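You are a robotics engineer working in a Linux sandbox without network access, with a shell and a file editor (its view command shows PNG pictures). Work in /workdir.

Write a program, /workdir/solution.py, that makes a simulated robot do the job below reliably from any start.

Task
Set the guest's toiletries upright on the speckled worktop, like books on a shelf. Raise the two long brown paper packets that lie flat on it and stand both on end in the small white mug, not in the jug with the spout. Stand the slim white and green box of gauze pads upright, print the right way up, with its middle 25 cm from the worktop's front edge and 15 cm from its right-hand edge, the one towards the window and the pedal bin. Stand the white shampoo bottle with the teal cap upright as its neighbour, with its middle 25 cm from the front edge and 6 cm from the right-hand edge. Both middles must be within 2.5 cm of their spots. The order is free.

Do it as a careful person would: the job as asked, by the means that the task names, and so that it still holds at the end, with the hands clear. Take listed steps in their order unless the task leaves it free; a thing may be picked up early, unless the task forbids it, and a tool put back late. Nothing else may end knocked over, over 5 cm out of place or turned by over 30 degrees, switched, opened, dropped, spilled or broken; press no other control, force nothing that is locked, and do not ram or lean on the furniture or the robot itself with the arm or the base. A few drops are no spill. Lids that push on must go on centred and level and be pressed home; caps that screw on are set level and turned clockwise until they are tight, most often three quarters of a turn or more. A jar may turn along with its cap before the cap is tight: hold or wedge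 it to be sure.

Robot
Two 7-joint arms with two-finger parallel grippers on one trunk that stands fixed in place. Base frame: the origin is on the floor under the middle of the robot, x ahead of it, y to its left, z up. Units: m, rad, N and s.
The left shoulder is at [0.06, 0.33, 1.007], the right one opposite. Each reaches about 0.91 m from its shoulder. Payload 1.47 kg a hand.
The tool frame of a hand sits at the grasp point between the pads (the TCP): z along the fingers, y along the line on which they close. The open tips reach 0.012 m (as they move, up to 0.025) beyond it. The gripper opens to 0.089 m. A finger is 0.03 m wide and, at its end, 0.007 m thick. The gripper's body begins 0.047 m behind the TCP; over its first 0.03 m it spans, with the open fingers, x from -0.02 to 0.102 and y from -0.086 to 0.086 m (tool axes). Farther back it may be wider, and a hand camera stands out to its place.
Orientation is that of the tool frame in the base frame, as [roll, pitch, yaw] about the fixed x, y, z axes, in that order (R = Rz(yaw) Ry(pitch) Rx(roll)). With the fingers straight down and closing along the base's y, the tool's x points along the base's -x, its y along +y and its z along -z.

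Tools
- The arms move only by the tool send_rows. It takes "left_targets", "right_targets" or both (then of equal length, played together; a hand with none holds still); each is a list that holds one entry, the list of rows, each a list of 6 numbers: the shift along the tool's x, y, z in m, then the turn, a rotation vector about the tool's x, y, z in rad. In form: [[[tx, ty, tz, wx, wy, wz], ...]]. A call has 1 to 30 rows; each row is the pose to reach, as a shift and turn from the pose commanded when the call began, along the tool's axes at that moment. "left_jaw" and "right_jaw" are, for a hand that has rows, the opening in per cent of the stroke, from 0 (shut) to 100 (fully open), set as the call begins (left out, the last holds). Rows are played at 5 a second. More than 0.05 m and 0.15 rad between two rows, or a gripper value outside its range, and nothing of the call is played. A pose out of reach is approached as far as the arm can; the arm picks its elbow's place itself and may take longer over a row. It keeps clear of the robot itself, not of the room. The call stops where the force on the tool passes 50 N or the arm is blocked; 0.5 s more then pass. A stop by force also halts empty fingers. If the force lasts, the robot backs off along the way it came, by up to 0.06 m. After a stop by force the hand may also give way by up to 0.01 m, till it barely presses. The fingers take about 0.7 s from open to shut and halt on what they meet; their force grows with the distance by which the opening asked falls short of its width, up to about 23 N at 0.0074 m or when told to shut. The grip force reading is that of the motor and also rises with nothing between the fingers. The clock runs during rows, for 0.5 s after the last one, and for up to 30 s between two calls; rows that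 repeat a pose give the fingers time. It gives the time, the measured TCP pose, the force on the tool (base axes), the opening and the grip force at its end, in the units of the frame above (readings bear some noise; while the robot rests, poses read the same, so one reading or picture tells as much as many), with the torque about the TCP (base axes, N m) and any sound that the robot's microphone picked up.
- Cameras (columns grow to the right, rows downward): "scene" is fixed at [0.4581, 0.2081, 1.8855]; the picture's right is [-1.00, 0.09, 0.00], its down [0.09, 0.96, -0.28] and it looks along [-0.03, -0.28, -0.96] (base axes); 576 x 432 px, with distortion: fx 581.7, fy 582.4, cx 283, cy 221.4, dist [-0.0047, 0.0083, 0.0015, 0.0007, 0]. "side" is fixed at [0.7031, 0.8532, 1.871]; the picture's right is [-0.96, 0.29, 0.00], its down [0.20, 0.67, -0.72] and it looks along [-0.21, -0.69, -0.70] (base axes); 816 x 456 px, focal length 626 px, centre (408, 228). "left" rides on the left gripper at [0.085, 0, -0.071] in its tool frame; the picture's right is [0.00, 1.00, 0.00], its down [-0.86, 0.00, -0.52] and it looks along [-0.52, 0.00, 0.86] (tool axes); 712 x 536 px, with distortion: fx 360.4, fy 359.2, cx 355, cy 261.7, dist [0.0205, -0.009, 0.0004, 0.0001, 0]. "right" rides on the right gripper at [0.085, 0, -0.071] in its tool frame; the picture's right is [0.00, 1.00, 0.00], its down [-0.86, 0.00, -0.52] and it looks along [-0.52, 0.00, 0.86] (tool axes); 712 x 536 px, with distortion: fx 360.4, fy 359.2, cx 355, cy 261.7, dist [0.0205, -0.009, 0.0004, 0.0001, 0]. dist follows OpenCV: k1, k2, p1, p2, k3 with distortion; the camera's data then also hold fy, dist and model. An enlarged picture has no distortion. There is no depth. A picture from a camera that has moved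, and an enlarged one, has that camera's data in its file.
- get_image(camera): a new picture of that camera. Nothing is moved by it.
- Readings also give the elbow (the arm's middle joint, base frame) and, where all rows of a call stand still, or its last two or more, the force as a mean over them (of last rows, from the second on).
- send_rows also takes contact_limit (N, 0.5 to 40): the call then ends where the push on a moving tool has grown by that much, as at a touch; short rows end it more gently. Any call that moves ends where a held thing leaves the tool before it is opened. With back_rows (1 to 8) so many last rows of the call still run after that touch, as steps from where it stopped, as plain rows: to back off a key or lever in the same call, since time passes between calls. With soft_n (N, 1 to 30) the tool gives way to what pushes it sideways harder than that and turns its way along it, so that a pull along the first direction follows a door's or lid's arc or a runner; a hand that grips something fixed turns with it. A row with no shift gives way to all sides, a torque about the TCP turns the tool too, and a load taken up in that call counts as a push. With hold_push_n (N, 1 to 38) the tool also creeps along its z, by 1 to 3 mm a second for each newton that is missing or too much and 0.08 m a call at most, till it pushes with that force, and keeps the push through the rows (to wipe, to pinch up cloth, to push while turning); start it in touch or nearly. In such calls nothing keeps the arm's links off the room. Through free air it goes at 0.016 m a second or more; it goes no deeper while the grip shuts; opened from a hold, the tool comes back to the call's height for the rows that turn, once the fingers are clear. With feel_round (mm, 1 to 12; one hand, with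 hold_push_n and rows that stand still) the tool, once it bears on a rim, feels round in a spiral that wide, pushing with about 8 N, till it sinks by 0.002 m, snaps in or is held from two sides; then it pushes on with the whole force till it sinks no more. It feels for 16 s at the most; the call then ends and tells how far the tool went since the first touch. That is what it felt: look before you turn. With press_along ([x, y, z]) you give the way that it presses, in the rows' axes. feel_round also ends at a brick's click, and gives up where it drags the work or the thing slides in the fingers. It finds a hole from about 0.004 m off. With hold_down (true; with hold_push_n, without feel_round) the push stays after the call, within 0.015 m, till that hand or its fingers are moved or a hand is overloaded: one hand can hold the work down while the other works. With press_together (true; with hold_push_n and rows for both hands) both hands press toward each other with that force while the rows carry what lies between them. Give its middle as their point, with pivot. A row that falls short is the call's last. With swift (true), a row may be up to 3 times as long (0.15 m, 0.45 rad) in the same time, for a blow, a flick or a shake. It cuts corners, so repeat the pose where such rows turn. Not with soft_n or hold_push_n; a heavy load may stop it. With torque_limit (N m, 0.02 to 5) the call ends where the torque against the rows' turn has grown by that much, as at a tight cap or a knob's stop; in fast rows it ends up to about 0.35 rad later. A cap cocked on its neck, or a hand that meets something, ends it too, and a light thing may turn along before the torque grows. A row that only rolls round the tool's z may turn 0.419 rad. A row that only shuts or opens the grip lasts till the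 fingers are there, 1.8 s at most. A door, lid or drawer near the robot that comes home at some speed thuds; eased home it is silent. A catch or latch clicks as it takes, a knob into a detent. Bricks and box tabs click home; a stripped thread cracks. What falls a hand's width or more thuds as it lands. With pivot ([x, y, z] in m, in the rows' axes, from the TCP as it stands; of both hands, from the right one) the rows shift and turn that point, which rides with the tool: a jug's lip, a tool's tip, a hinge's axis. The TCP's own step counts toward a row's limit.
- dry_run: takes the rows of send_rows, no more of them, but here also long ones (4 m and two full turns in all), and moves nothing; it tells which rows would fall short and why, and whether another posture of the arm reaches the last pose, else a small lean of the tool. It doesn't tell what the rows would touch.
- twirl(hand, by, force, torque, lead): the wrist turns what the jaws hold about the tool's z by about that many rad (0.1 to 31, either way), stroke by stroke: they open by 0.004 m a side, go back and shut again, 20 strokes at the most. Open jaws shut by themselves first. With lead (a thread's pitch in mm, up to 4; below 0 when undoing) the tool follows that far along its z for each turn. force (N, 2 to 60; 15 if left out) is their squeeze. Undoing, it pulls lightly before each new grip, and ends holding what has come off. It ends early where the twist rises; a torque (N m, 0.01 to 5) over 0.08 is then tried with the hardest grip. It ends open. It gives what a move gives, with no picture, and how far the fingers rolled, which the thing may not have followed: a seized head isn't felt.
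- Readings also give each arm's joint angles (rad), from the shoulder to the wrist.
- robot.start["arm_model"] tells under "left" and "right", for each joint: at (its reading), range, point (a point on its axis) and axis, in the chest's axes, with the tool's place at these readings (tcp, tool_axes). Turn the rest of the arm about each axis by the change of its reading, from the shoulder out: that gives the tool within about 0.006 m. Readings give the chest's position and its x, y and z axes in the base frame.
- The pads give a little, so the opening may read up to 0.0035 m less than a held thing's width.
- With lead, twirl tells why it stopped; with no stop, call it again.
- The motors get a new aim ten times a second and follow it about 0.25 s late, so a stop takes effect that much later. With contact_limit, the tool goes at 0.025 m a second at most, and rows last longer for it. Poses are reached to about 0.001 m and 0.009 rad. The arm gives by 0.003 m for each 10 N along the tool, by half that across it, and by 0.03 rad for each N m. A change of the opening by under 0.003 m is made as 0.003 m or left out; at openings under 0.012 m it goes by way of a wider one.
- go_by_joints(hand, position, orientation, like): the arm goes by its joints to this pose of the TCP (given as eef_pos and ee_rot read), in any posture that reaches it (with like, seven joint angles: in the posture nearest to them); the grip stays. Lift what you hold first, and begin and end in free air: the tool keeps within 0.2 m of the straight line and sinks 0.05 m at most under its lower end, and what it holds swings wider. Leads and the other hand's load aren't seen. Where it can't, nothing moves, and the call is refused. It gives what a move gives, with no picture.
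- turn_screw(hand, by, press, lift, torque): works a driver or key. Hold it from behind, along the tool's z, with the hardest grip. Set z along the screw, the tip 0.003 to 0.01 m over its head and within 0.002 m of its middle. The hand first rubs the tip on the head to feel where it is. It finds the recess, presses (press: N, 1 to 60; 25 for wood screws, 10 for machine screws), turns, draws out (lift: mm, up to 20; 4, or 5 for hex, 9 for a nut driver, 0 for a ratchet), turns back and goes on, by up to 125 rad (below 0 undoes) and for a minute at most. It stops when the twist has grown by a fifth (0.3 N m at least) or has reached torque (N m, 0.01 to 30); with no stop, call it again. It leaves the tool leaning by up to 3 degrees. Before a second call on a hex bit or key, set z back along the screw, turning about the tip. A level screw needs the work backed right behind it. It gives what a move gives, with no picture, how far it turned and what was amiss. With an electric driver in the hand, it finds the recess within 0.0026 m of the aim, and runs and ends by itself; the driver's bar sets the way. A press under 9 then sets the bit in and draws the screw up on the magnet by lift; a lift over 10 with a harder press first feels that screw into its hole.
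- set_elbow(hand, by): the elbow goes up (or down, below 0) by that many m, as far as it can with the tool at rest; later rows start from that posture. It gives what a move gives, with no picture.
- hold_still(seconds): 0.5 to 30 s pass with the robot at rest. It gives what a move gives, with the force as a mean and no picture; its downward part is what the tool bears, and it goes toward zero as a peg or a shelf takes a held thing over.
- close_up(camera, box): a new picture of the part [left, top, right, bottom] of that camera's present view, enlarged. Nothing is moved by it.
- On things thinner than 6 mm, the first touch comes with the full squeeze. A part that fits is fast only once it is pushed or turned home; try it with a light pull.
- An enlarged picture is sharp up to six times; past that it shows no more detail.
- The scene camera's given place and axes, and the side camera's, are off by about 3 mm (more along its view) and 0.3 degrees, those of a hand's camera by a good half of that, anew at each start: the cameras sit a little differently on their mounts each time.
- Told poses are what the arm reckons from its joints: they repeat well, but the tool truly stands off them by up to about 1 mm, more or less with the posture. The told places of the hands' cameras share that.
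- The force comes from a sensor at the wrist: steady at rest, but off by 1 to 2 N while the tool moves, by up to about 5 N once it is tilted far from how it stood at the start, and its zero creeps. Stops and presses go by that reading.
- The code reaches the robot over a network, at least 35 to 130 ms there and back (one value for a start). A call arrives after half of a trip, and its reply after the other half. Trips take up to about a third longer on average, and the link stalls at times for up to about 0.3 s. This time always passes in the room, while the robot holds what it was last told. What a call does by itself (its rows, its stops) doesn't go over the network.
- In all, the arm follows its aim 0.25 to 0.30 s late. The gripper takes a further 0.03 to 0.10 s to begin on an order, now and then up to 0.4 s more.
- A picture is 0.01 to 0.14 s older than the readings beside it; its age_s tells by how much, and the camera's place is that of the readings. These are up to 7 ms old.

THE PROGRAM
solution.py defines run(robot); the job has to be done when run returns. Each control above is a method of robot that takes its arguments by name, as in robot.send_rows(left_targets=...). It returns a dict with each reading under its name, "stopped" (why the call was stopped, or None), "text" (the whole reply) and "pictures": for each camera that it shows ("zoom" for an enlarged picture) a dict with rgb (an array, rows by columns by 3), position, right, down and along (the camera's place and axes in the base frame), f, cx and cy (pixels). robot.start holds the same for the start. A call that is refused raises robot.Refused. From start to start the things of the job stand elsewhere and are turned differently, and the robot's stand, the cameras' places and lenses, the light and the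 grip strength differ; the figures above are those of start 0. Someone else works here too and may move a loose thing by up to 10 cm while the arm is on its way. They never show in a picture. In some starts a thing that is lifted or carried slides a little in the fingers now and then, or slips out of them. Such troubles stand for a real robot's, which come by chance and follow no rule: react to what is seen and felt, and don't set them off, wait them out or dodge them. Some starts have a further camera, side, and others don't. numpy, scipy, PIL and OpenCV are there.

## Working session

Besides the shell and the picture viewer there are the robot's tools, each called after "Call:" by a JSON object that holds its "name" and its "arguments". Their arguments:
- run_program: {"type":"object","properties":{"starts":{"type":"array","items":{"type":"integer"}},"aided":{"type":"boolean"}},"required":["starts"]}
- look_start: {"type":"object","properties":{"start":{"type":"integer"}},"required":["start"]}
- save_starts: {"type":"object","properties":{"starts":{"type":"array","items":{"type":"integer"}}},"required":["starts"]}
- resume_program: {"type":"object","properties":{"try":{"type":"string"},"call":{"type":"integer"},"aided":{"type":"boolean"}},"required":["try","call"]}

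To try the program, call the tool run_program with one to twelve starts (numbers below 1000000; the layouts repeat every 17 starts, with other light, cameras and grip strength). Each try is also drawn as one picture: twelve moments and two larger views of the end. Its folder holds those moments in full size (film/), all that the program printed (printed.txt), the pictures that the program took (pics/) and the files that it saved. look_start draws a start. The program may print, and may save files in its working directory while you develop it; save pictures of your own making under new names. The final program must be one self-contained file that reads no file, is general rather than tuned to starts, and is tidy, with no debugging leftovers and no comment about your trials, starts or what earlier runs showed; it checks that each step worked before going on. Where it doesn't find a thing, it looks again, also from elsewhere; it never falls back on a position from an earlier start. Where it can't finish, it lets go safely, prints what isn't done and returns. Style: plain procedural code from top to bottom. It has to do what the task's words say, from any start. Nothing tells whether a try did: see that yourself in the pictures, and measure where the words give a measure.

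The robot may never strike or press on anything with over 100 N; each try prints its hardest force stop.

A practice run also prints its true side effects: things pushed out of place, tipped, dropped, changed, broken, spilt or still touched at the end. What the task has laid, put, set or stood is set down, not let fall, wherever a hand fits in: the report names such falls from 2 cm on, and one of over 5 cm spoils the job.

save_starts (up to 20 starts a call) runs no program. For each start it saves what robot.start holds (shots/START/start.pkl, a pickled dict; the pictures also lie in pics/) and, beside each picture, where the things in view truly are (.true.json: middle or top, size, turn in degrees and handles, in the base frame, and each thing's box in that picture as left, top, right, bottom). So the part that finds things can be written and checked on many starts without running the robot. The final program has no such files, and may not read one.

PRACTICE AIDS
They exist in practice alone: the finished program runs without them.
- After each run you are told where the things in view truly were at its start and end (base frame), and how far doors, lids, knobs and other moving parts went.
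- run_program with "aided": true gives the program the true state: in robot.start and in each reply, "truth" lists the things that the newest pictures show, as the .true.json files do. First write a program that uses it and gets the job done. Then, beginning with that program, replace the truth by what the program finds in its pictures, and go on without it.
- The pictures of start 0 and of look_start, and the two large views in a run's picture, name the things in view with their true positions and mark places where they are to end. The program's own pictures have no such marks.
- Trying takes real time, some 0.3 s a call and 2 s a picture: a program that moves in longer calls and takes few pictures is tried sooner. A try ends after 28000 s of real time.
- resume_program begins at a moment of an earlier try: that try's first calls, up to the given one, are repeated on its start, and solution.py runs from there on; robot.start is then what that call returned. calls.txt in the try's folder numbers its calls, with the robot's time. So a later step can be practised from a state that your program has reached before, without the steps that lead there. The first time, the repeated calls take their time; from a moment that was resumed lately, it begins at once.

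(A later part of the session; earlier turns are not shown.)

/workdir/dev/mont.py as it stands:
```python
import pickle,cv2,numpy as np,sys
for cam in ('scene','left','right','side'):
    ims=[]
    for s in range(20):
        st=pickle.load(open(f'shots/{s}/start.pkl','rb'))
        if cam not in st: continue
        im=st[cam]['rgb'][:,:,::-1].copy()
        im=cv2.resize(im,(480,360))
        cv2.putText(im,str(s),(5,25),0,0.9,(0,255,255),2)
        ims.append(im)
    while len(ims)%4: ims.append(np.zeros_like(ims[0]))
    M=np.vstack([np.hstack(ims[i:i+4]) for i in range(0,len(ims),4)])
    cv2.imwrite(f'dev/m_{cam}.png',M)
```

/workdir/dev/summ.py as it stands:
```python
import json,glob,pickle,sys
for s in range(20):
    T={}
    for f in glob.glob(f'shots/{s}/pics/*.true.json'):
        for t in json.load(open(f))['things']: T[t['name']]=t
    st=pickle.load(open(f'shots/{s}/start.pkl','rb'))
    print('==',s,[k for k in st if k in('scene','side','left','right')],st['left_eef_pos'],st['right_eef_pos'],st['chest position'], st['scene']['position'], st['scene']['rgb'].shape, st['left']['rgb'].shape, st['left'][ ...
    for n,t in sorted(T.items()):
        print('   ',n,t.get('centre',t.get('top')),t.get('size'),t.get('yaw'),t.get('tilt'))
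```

```bash
cd /workdir; sed -i "s/st=pickle.load(open(f'shots\/{s}\/start.pkl','rb'))/st=pickle.load(open(f'shots\/{s}\/start.pkl','rb')); st.update(st['pictures'])/" dev/summ.py dev/mont.py; python3 dev/summ.py; python3 dev/mont.py
```

```text
== 0 ['scene', 'right', 'left', 'side'] [0.3823, 0.0853, 1.1758] [0.3781, -0.2662, 1.0801] [-0.0001, -0.0001, 1.0069] [0.4581 0.2081 1.8855] (432, 576, 3) (536, 712, 3) 360.4
    box of gauze pads [0.46, -0.155, 0.822] [0.072, 0.026, 0.105] 0.0 0
    comb packet [0.428, -0.065, 0.774] [0.039, 0.19, 0.009] -106.0 0
    dental kit packet [0.489, 0.103, 0.776] [0.039, 0.195, 0.012] 92.0 0
    kettle lid [0.711, 0.279, 0.985] None None None
    lid [0.8, 0.0, 1.036] [0.058, 0.058, 0.04] -90.0 0
    mug [0.664, 0.041, 0.817] [0.116, 0.078, 0.095] 100.0 0
    shampoo bottle [0.356, -0.22, 0.867] [0.076, 0.044, 0.195] -90.0 0
    shampoo bottle flip lid [0.356, -0.22, 0.97] None None None
    shower gel bottle flip lid [0.8, -0.25, 0.95] None None None
    wash cupboard worktop [0.609, -0.062, 0.77] [0.452, 0.53] -90.0 None
    white jug [0.45, 0.242, 0.843] [0.161, 0.12, 0.145] -60.0 0
== 1 ['scene', 'right', 'left', 'side'] [0.3686, 0.1318, 1.0929] [0.3549, -0.1653, 1.1238] [-0.0001, 0.0, 1.007] [ 0.414  -0.1976  1.8649] (432, 576, 3) (536, 712, 3) 360.4
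    box of gauze pads [0.404, 0.002, 0.822] [0.072, 0.026, 0.105] 0.0 0
    comb packet [0.561, -0.089, 0.774] [0.039, 0.19, 0.009] -81.0 0
    dental kit packet [0.41, 0.16, 0.776] [0.039, 0.195, 0.012] -90.0 0
    kettle [0.66, 0.301, 0.884] [0.219, 0.156, 0.196] -90.0 0
    kettle lid [0.661, 0.329, 0.985] None None None
    kettle switch [0.563, 0.277, 0.808] None None None
    laundry detergent [0.75, 0.05, 0.911] [0.165, 0.092, 0.283] -90.0 0
    lid [0.75, 0.05, 1.036] [0.058, 0.058, 0.04] -90.0 0
    mug [0.601, 0.028, 0.817] [0.116, 0.078, 0.095] 177.0 0
    shampoo bottle [0.433, -0.184, 0.867] [0.076, 0.044, 0.195] -90.0 0
    shampoo bottle flip lid [0.433, -0.184, 0.97] None None None
    shower gel bottle flip lid [0.75, -0.2, 0.95] None None None
    sponge [0.515, 0.3, 0.786] None None None
    wash cupboard worktop [0.559, -0.012, 0.77] [0.452, 0.53] -90.0 None
    white jug [0.4, 0.292, 0.843] [0.161, 0.12, 0.145] -60.0 0
== 2 ['scene', 'right', 'left', 'side'] [0.3684, 0.1339, 1.1732] [0.3298, -0.2105, 1.1376] [-0.0001, -0.0, 1.007] [ 0.3759 -0.0975  1.8909] (432, 576, 3) (536, 712, 3) 360.4
    box of gauze pads [0.407, -0.052, 0.822] [0.072, 0.026, 0.105] 0.0 0
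    comb packet [0.374, 0.001, 0.774] [0.039, 0.19, 0.009] 88.0 0
    dental kit packet [0.375, 0.14, 0.776] [0.039, 0.195, 0.012] 83.0 0
    kettle lid [0.661, 0.329, 0.985] None None None
    kettle switch [0.563, 0.277, 0.808] None None None
    lid [0.75, 0.05, 1.036] [0.058, 0.058, 0.04] -90.0 0
    mug [0.56, 0.11, 0.817] [0.116, 0.078, 0.095] -155.0 0
    nail brush [0.74, 0.195, 1.387] [0.095, 0.036, 0.034] -10.0 0
    shampoo bottle [0.434, -0.175, 0.867] [0.076, 0.044, 0.195] -90.0 0
    shampoo bottle flip lid [0.434, -0.175, 0.97] None None None
    sponge [0.515, 0.3, 0.786] None None None
    wash cupboard worktop [0.559, -0.012, 0.77] [0.452, 0.53] -90.0 None
    white jug [0.4, 0.292, 0.843] [0.161, 0.12, 0.145] -60.0 0
== 3 ['scene', 'right', 'left', 'side'] [0.4166, 0.2019, 1.0774] [0.3584, -0.1578, 1.113] [-0.0001, 0.0, 1.007] [ 0.4527 -0.1879  1.8912] (432, 576, 3) (536, 712, 3) 360.4
    box of gauze pads [0.451, 0.112, 0.822] [0.072, 0.026, 0.105] 0.0 0
    comb packet [0.524, 0.051, 0.774] [0.039, 0.19, 0.009] -177.0 0
    dental kit packet [0.46, 0.21, 0.776] [0.039, 0.195, 0.012] -90.0 0
    kettle [0.71, 0.351, 0.884] [0.219, 0.156, 0.196] -90.0 0
    kettle lid [0.711, 0.379, 0.985] None None None
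    kettle switch [0.613, 0.327, 0.808] None None None
    laundry detergent [0.8, 0.1, 0.911] [0.165, 0.092, 0.283] -90.0 0
    lid [0.8, 0.1, 1.036] [0.058, 0.058, 0.04] -90.0 0
    mug [0.686, 0.076, 0.817] [0.116, 0.078, 0.095] -84.0 0
    shampoo bottle [0.373, -0.109, 0.867] [0.076, 0.044, 0.195] -90.0 0
    shampoo bottle flip lid [0.373, -0.109, 0.97] None None None
    sponge [0.565, 0.35, 0.786] None None None
    wash cupboard worktop [0.609, 0.038, 0.77] [0.452, 0.53] -90.0 None
    white jug [0.45, 0.342, 0.843] [0.161, 0.12, 0.145] -60.0 0
== 4 ['scene', 'right', 'left', 'side'] [0.3802, 0.0955, 1.1506] [0.3434, -0.1885, 1.1123] [0.0, 0.0, 1.007] [ 0.5016 -0.3122  1.8648] (432, 576, 3) (536, 712, 3) 360.4
    box of gauze pads [0.438, -0.031, 0.822] [0.072, 0.026, 0.105] 0.0 0
    comb packet [0.515, -0.148, 0.774] [0.039, 0.19, 0.009] 147.0 0
    dental kit packet [0.46, 0.16, 0.776] [0.039, 0.195, 0.012] -90.0 0
    kettle lid [0.711, 0.329, 0.985] None None None
    lid [0.8, 0.05, 1.036] [0.058, 0.058, 0.04] -90.0 0
    mug [0.674, 0.027, 0.817] [0.116, 0.078, 0.095] -170.0 0
    shampoo bottle [0.387, -0.184, 0.867] [0.076, 0.044, 0.195] -90.0 0
    shampoo bottle flip lid [0.387, -0.184, 0.97] None None None
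    wash cupboard worktop [0.609, -0.012, 0.77] [0.452, 0.53] -90.0 None
    white jug [0.45, 0.292, 0.843] [0.161, 0.12, 0.145] -60.0 0
== 5 ['scene', 'right', 'left', 'side'] [0.3809, 0.0884, 1.1029] [0.3491, -0.1776, 1.182] [-0.0001, 0.0001, 1.007] [ 0.4702 -0.386   1.8308] (432, 576, 3) (536, 712, 3) 360.4
    box of gauze pads [0.467, -0.045, 0.822] [0.072, 0.026, 0.105] 0.0 0
    comb packet [0.46, 0.01, 0.774] [0.039, 0.19, 0.009] -90.0 0
    dental kit packet [0.445, 0.102, 0.776] [0.039, 0.195, 0.012] -91.0 0
    kettle [0.71, 0.251, 0.884] [0.219, 0.156, 0.196] -90.0 0
    kettle lid [0.711, 0.279, 0.985] None None None
    kettle switch [0.613, 0.227, 0.808] None None None
    lid [0.8, 0.0, 1.036] [0.058, 0.058, 0.04] -90.0 0
    mug [0.661, -0.006, 0.817] [0.116, 0.078, 0.095] 18.0 0
    shampoo bottle [0.466, -0.204, 0.867] [0.076, 0.044, 0.195] -90.0 0
    shampoo bottle flip lid [0.466, -0.204, 0.97] None None None
    sponge [0.565, 0.25, 0.786] None None None
    wash cupboard worktop [0.609, -0.062, 0.77] [0.452, 0.53] -90.0 None
    white jug [0.45, 0.242, 0.843] [0.161, 0.12, 0.145] -60.0 0
== 6 ['scene', 'right', 'left', 'side'] [0.3771, 0.1049, 1.1388] [0.3938, -0.2429, 1.0846] [0.0002, -0.0001, 1.0069] [ 0.4526 -0.2813  1.8417] (432, 576, 3) (536, 712, 3) 360.4
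    box of gauze pads [0.426, -0.081, 0.822] [0.072, 0.026, 0.105] 0.0 0
    comb packet [0.404, 0.044, 0.774] [0.039, 0.19, 0.009] 131.0 0
    dental kit packet [0.46, 0.16, 0.776] [0.039, 0.195, 0.012] -90.0 0
    kettle lid [0.711, 0.329, 0.985] None None None
    kettle switch [0.613, 0.277, 0.808] None None None
    lid [0.8, 0.05, 1.036] [0.058, 0.058, 0.04] -90.0 0
    mug [0.673, 0.1, 0.817] [0.116, 0.078, 0.095] -175.0 0
    shampoo bottle [0.483, -0.15, 0.867] [0.076, 0.044, 0.195] -90.0 0
    shampoo bottle flip lid [0.483, -0.15, 0.97] None None None
    shower gel bottle flip lid [0.8, -0.2, 0.95] None None None
    sponge [0.565, 0.3, 0.786] None None None
    wash cupboard worktop [0.609, -0.012, 0.77] [0.452, 0.53] -90.0 None
    white jug [0.45, 0.292, 0.843] [0.161, 0.12, 0.145] -60.0 0
== 7 ['scene', 'right', 'left', 'side'] [0.3761, 0.11, 1.1446] [0.4125, -0.2099, 1.0773] [0.0001, 0.0, 1.0069] [ 0.3453 -0.2288  1.8895] (432, 576, 3) (536, 712, 3) 360.4
    box of gauze pads [0.417, -0.119, 0.822] [0.072, 0.026, 0.105] 0.0 0
    comb packet [0.488, 0.029, 0.774] [0.039, 0.19, 0.009] -180.0 0
    dental kit packet [0.46, 0.16, 0.776] [0.039, 0.195, 0.012] -90.0 0
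    kettle lid [0.711, 0.329, 0.985] None None None
    kettle switch [0.613, 0.277, 0.808] None None None
    lid [0.8, 0.05, 1.036] [0.058, 0.058, 0.04] -90.0 0
    mug [0.668, 0.121, 0.817] [0.116, 0.078, 0.095] 1.0 0
    shampoo bottle [0.357, -0.183, 0.867] [0.076, 0.044, 0.195] -90.0 0
    shampoo bottle flip lid [0.357, -0.183, 0.97] None None None
    shower gel bottle [0.8, -0.2, 0.858] [0.068, 0.042, 0.175] -80.0 0
    shower gel bottle flip lid [0.8, -0.2, 0.95] None None None
    sponge [0.565, 0.3, 0.786] None None None
    wash cupboard worktop [0.609, -0.012, 0.77] [0.452, 0.53] -90.0 None
    white jug [0.45, 0.292, 0.843] [0.161, 0.12, 0.145] -60.0 0
== 8 ['scene', 'right', 'left', 'side'] [0.3726, 0.1218, 1.0832] [0.3904, -0.2481, 1.0994] [-0.0001, -0.0, 1.0071] [ 0.2828 -0.3942  2.1487] (432, 576, 3) (536, 712, 3) 360.4
    box of gauze pads [0.434, -0.079, 0.822] [0.072, 0.026, 0.105] 0.0 0
    comb packet [0.426, 0.003, 0.774] [0.039, 0.19, 0.009] -98.0 0
    dental kit packet [0.46, 0.16, 0.776] [0.039, 0.195, 0.012] -90.0 0
    kettle [0.71, 0.301, 0.884] [0.219, 0.156, 0.196] -90.0 0
    kettle lid [0.711, 0.329, 0.985] None None None
    kettle switch [0.613, 0.277, 0.808] None None None
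    lid [0.8, 0.05, 1.036] [0.058, 0.058, 0.04] -90.0 0
    mug [0.646, 0.029, 0.817] [0.116, 0.078, 0.095] 118.0 0
    shampoo bottle [0.501, -0.157, 0.867] [0.076, 0.044, 0.195] -90.0 0
    shampoo bottle flip lid [0.501, -0.157, 0.97] None None None
    shower gel bottle flip lid [0.8, -0.2, 0.95] None None None
    sponge [0.565, 0.3, 0.786] None None None
    wash cupboard worktop [0.609, -0.012, 0.77] [0.452, 0.53] -90.0 None
    white jug [0.45, 0.292, 0.843] [0.161, 0.12, 0.145] -60.0 0
== 9 ['scene', 'right', 'left', 'side'] [0.3463, 0.1831, 1.1242] [0.3756, -0.1101, 1.1748] [-0.0003, -0.0, 1.007] [0.5092 0.2763 1.856 ] (432, 576, 3) (536, 712, 3) 360.4
    box of gauze pads [0.402, -0.002, 0.822] [0.072, 0.026, 0.105] 0.0 0
    comb packet [0.392, 0.122, 0.774] [0.039, 0.19, 0.009] 106.0 0
    dental kit packet [0.41, 0.21, 0.776] [0.039, 0.195, 0.012] -90.0 0
    kettle lid [0.661, 0.379, 0.985] None None None
    kettle switch [0.563, 0.327, 0.808] None None None
    lid [0.75, 0.1, 1.036] [0.058, 0.058, 0.04] -90.0 0
    mug [0.64, 0.06, 0.817] [0.116, 0.078, 0.095] 87.0 0
    shampoo bottle [0.408, -0.111, 0.867] [0.076, 0.044, 0.195] -90.0 0
    shampoo bottle flip lid [0.408, -0.111, 0.97] None None None
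    shower gel bottle flip lid [0.75, -0.15, 0.95] None None None
    sponge [0.515, 0.35, 0.786] None None None
    wash cupboard worktop [0.559, 0.038, 0.77] [0.452, 0.53] -90.0 None
    white jug [0.4, 0.342, 0.843] [0.161, 0.12, 0.145] -60.0 0
== 10 ['scene', 'right', 'left', 'side'] [0.3783, 0.0991, 1.1295] [0.3594, -0.1553, 1.1092] [-0.0, 0.0001, 1.0069] [0.7089 0.226  1.8671] (432, 576, 3) (536, 712, 3) 360.4
    box of gauze pads [0.463, 0.01, 0.822] [0.072, 0.026, 0.105] 0.0 0
    comb packet [0.529, -0.145, 0.774] [0.039, 0.19, 0.009] -133.0 0
    dental kit packet [0.46, 0.16, 0.776] [0.039, 0.195, 0.012] -90.0 0
    kettle lid [0.711, 0.329, 0.985] None None None
    kettle switch [0.613, 0.277, 0.808] None None None
    lid [0.8, 0.05, 1.036] [0.058, 0.058, 0.04] -90.0 0
    mug [0.655, 0.088, 0.817] [0.116, 0.078, 0.095] -98.0 0
    shampoo bottle [0.365, -0.15, 0.867] [0.076, 0.044, 0.195] -90.0 0
    shampoo bottle flip lid [0.365, -0.15, 0.97] None None None
    sponge [0.565, 0.3, 0.786] None None None
    wash cupboard worktop [0.609, -0.012, 0.77] [0.452, 0.53] -90.0 None
    white jug [0.45, 0.292, 0.843] [0.161, 0.12, 0.145] -60.0 0
== 11 ['scene', 'right', 'left', 'side'] [0.3772, 0.1044, 1.1671] [0.3237, -0.2201, 1.1642] [-0.0001, -0.0001, 1.0071] [0.5065 0.1118 2.2687] (432, 576, 3) (536, 712, 3) 360.4
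    box of gauze pads [0.38, -0.171, 0.822] [0.072, 0.026, 0.105] 0.0 0
    comb packet [0.551, -0.054, 0.774] [0.039, 0.19, 0.009] 85.0 0
    dental kit packet [0.41, 0.16, 0.776] [0.039, 0.195, 0.012] -90.0 0
    kettle lid [0.661, 0.329, 0.985] None None None
    kettle switch [0.563, 0.277, 0.808] None None None
    lid [0.75, 0.05, 1.036] [0.058, 0.058, 0.04] -90.0 0
    mug [0.456, 0.063, 0.817] [0.116, 0.078, 0.095] 149.0 0
    shampoo bottle [0.306, -0.152, 0.867] [0.076, 0.044, 0.195] -90.0 0
    shampoo bottle flip lid [0.306, -0.152, 0.97] None None None
    sponge [0.515, 0.3, 0.786] None None None
    wash cupboard worktop [0.559, -0.012, 0.77] [0.452, 0.53] -90.0 None
    white jug [0.4, 0.292, 0.843] [0.161, 0.12, 0.145] -60.0 0
== 12 ['scene', 'right', 'left', 'side'] [0.3743, 0.1142, 1.1223] [0.3615, -0.1506, 1.1604] [-0.0001, -0.0, 1.0069] [0.6375 0.3314 1.8173] (432, 576, 3) (536, 712, 3) 360.4
    box of gauze pads [0.432, 0.013, 0.822] [0.072, 0.026, 0.105] 0.0 0
    comb packet [0.531, 0.001, 0.774] [0.039, 0.19, 0.009] 13.0 0
    dental kit packet [0.452, 0.14, 0.776] [0.039, 0.195, 0.012] -91.0 0
    kettle lid [0.711, 0.329, 0.985] None None None
    kettle switch [0.613, 0.277, 0.808] None None None
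    lid [0.8, 0.05, 1.036] [0.058, 0.058, 0.04] -90.0 0
    mug [0.671, 0.064, 0.817] [0.116, 0.078, 0.095] -165.0 0
    shampoo bottle [0.489, -0.188, 0.867] [0.076, 0.044, 0.195] -90.0 0
    shampoo bottle flip lid [0.489, -0.188, 0.97] None None None
    sponge [0.565, 0.3, 0.786] None None None
    wash cupboard worktop [0.609, -0.012, 0.77] [0.452, 0.53] -90.0 None
    white jug [0.45, 0.292, 0.843] [0.161, 0.12, 0.145] -60.0 0
== 13 ['scene', 'right', 'left', 'side'] [0.3806, 0.091, 1.1172] [0.3399, -0.1952, 1.1831] [0.0002, -0.0, 1.007] [0.5599 0.1244 1.8837] (432, 576, 3) (536, 712, 3) 360.4
    box of gauze pads [0.44, -0.093, 0.822] [0.072, 0.026, 0.105] 0.0 0
    comb packet [0.46, 0.06, 0.774] [0.039, 0.19, 0.009] -90.0 0
    dental kit packet [0.442, 0.137, 0.776] [0.039, 0.195, 0.012] -92.0 0
    kettle lid [0.711, 0.33, 0.985] None None None
    kettle switch [0.613, 0.278, 0.808] None None None
    lid [0.8, 0.05, 1.036] [0.058, 0.058, 0.04] -90.0 0
    mug [0.639, 0.04, 0.817] [0.116, 0.078, 0.095] 139.0 0
    shampoo bottle [0.473, -0.18, 0.867] [0.076, 0.044, 0.195] -90.0 0
    shampoo bottle flip lid [0.473, -0.18, 0.97] None None None
    sponge [0.565, 0.3, 0.786] None None None
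    wash cupboard worktop [0.609, -0.012, 0.77] [0.452, 0.53] -90.0 None
    white jug [0.45, 0.292, 0.843] [0.161, 0.12, 0.145] -60.0 0
== 14 ['scene', 'right', 'left', 'side'] [0.3779, 0.1034, 1.1169] [0.3945, -0.2415, 1.1038] [0.0001, 0.0002, 1.0071] [ 0.421  -0.2996  1.8517] (432, 576, 3) (536, 712, 3) 360.4
    box of gauze pads [0.41, -0.092, 0.822] [0.072, 0.026, 0.105] 0.0 0
    comb packet [0.581, -0.04, 0.774] [0.039, 0.19, 0.009] 108.0 0
    dental kit packet [0.417, 0.084, 0.776] [0.039, 0.195, 0.012] -67.0 0
    kettle lid [0.711, 0.329, 0.985] None None None
    kettle switch [0.613, 0.277, 0.808] None None None
    lid [0.8, 0.05, 1.036] [0.058, 0.058, 0.04] -90.0 0
    mug [0.681, 0.1, 0.817] [0.116, 0.078, 0.095] -113.0 0
    shampoo bottle [0.528, -0.153, 0.867] [0.076, 0.044, 0.195] -90.0 0
    shampoo bottle flip lid [0.528, -0.153, 0.97] None None None
    shower gel bottle flip lid [0.8, -0.2, 0.95] None None None
    sponge [0.565, 0.3, 0.786] None None None
    wash cupboard worktop [0.609, -0.012, 0.77] [0.452, 0.53] -90.0 None
    white jug [0.45, 0.292, 0.843] [0.161, 0.12, 0.145] -60.0 0
== 15 ['scene', 'right', 'left', 'side'] [0.3745, 0.115, 1.1242] [0.3748, -0.2717, 1.1197] [-0.0001, 0.0, 1.0069] [0.6152 0.2393 1.8688] (432, 576, 3) (536, 712, 3) 360.4
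    box of gauze pads [0.453, -0.136, 0.822] [0.072, 0.026, 0.105] 0.0 0
    comb packet [0.434, -0.03, 0.774] [0.039, 0.19, 0.009] -98.0 0
    dental kit packet [0.46, 0.11, 0.776] [0.039, 0.195, 0.012] -90.0 0
    kettle lid [0.711, 0.279, 0.985] None None None
    kettle switch [0.613, 0.227, 0.808] None None None
    lid [0.8, 0.0, 1.036] [0.058, 0.058, 0.04] -90.0 0
    mug [0.684, 0.014, 0.817] [0.116, 0.078, 0.095] -94.0 0
    shampoo bottle [0.353, -0.21, 0.867] [0.076, 0.044, 0.195] -90.0 0
    shampoo bottle flip lid [0.353, -0.21, 0.97] None None None
    sponge [0.565, 0.25, 0.786] None None None
    wash cupboard worktop [0.609, -0.062, 0.77] [0.452, 0.53] -90.0 None
    white jug [0.45, 0.242, 0.843] [0.161, 0.12, 0.145] -60.0 0
== 16 ['scene', 'right', 'left', 'side'] [0.3684, 0.1328, 1.1364] [0.3396, -0.1943, 1.1819] [0.0001, -0.0001, 1.007] [0.513  0.2014 1.8617] (432, 576, 3) (536, 712, 3) 360.4
    box of gauze pads [0.42, -0.08, 0.822] [0.072, 0.026, 0.105] 0.0 0
    comb packet [0.459, 0.014, 0.774] [0.039, 0.19, 0.009] -93.0 0
    dental kit packet [0.46, 0.16, 0.776] [0.039, 0.195, 0.012] -90.0 0
    kettle lid [0.711, 0.33, 0.985] None None None
    kettle switch [0.613, 0.278, 0.808] None None None
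    lid [0.8, 0.05, 1.036] [0.058, 0.058, 0.04] -90.0 0
    mug [0.634, 0.067, 0.817] [0.116, 0.078, 0.095] 172.0 0
    shampoo bottle [0.482, -0.179, 0.867] [0.076, 0.044, 0.195] -90.0 0
    shampoo bottle flip lid [0.482, -0.179, 0.97] None None None
    sponge [0.565, 0.3, 0.786] None None None
    wash cupboard worktop [0.609, -0.012, 0.77] [0.452, 0.53] -90.0 None
    white jug [0.45, 0.292, 0.843] [0.161, 0.12, 0.145] -60.0 0
== 17 ['scene', 'right', 'left', 'side'] [0.3747, 0.1137, 1.0823] [0.3956, -0.2395, 1.0994] [0.0002, 0.0, 1.0069] [0.3025 0.0049 1.904 ] (432, 576, 3) (536, 712, 3) 360.4
    box of gauze pads [0.46, -0.155, 0.822] [0.072, 0.026, 0.105] 0.0 0
    comb packet [0.428, -0.065, 0.774] [0.039, 0.19, 0.009] -106.0 0
    dental kit packet [0.489, 0.103, 0.776] [0.039, 0.195, 0.012] 92.0 0
    kettle [0.71, 0.251, 0.884] [0.219, 0.156, 0.196] -90.0 0
    kettle lid [0.711, 0.279, 0.985] None None None
    kettle switch [0.613, 0.227, 0.808] None None None
    lid [0.8, 0.0, 1.036] [0.058, 0.058, 0.04] -90.0 0
    mug [0.664, 0.041, 0.817] [0.116, 0.078, 0.095] 100.0 0
    shampoo bottle [0.356, -0.22, 0.867] [0.076, 0.044, 0.195] -90.0 0
    shampoo bottle flip lid [0.356, -0.22, 0.97] None None None
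    shower gel bottle flip lid [0.8, -0.25, 0.95] None None None
    sponge [0.565, 0.25, 0.786] None None None
    wash cupboard worktop [0.609, -0.062, 0.77] [0.452, 0.53] -90.0 None
    white jug [0.45, 0.242, 0.843] [0.161, 0.12, 0.145] -60.0 0
== 18 ['scene', 'right', 'left', 'side'] [0.3713, 0.1245, 1.1473] [0.3426, -0.1901, 1.1339] [0.0, -0.0003, 1.0071] [ 0.4032 -0.0776  1.8808] (432, 576, 3) (536, 712, 3) 360.4
    box of gauze pads [0.404, 0.002, 0.822] [0.072, 0.026, 0.105] 0.0 0
    comb packet [0.561, -0.089, 0.774] [0.039, 0.19, 0.009] -81.0 0
    dental kit packet [0.41, 0.16, 0.776] [0.039, 0.195, 0.012] -90.0 0
    kettle lid [0.661, 0.329, 0.985] None None None
    kettle switch [0.563, 0.277, 0.808] None None None
    lid [0.75, 0.05, 1.036] [0.058, 0.058, 0.04] -90.0 0
    mug [0.601, 0.028, 0.817] [0.116, 0.078, 0.095] 177.0 0
    nail brush [0.74, 0.195, 1.387] [0.095, 0.036, 0.034] -10.0 0
    shampoo bottle [0.433, -0.184, 0.867] [0.076, 0.044, 0.195] -90.0 0
    shampoo bottle flip lid [0.433, -0.184, 0.97] None None None
    shower gel bottle flip lid [0.75, -0.2, 0.95] None None None
    sponge [0.515, 0.3, 0.786] None None None
    wash cupboard worktop [0.559, -0.012, 0.77] [0.452, 0.53] -90.0 None
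    white jug [0.4, 0.292, 0.843] [0.161, 0.12, 0.145] -60.0 0
== 19 ['scene', 'right', 'left', 'side'] [0.3624, 0.1483, 1.1435] [0.3634, -0.1436, 1.1286] [0.0002, 0.0, 1.007] [ 0.672  -0.1156  1.8728] (432, 576, 3) (536, 712, 3) 360.4
    box of gauze pads [0.407, -0.052, 0.822] [0.072, 0.026, 0.105] 0.0 0
    comb packet [0.374, 0.001, 0.774] [0.039, 0.19, 0.009] 88.0 0
    dental kit packet [0.375, 0.14, 0.776] [0.039, 0.195, 0.012] 83.0 0
    kettle [0.66, 0.301, 0.884] [0.219, 0.156, 0.196] -90.0 0
    kettle lid [0.661, 0.329, 0.985] None None None
    kettle switch [0.563, 0.277, 0.808] None None None
    lid [0.75, 0.05, 1.036] [0.058, 0.058, 0.04] -90.0 0
    mug [0.56, 0.11, 0.817] [0.116, 0.078, 0.095] -155.0 0
    shampoo bottle [0.434, -0.175, 0.867] [0.076, 0.044, 0.195] -90.0 0
    shampoo bottle flip lid [0.434, -0.175, 0.97] None None None
    shower gel bottle flip lid [0.75, -0.2, 0.95] None None None
    sponge [0.515, 0.3, 0.786] None None None
    wash cupboard worktop [0.559, -0.012, 0.77] [0.452, 0.53] -90.0 None
    white jug [0.4, 0.292, 0.843] [0.161, 0.12, 0.145] -60.0 0
```

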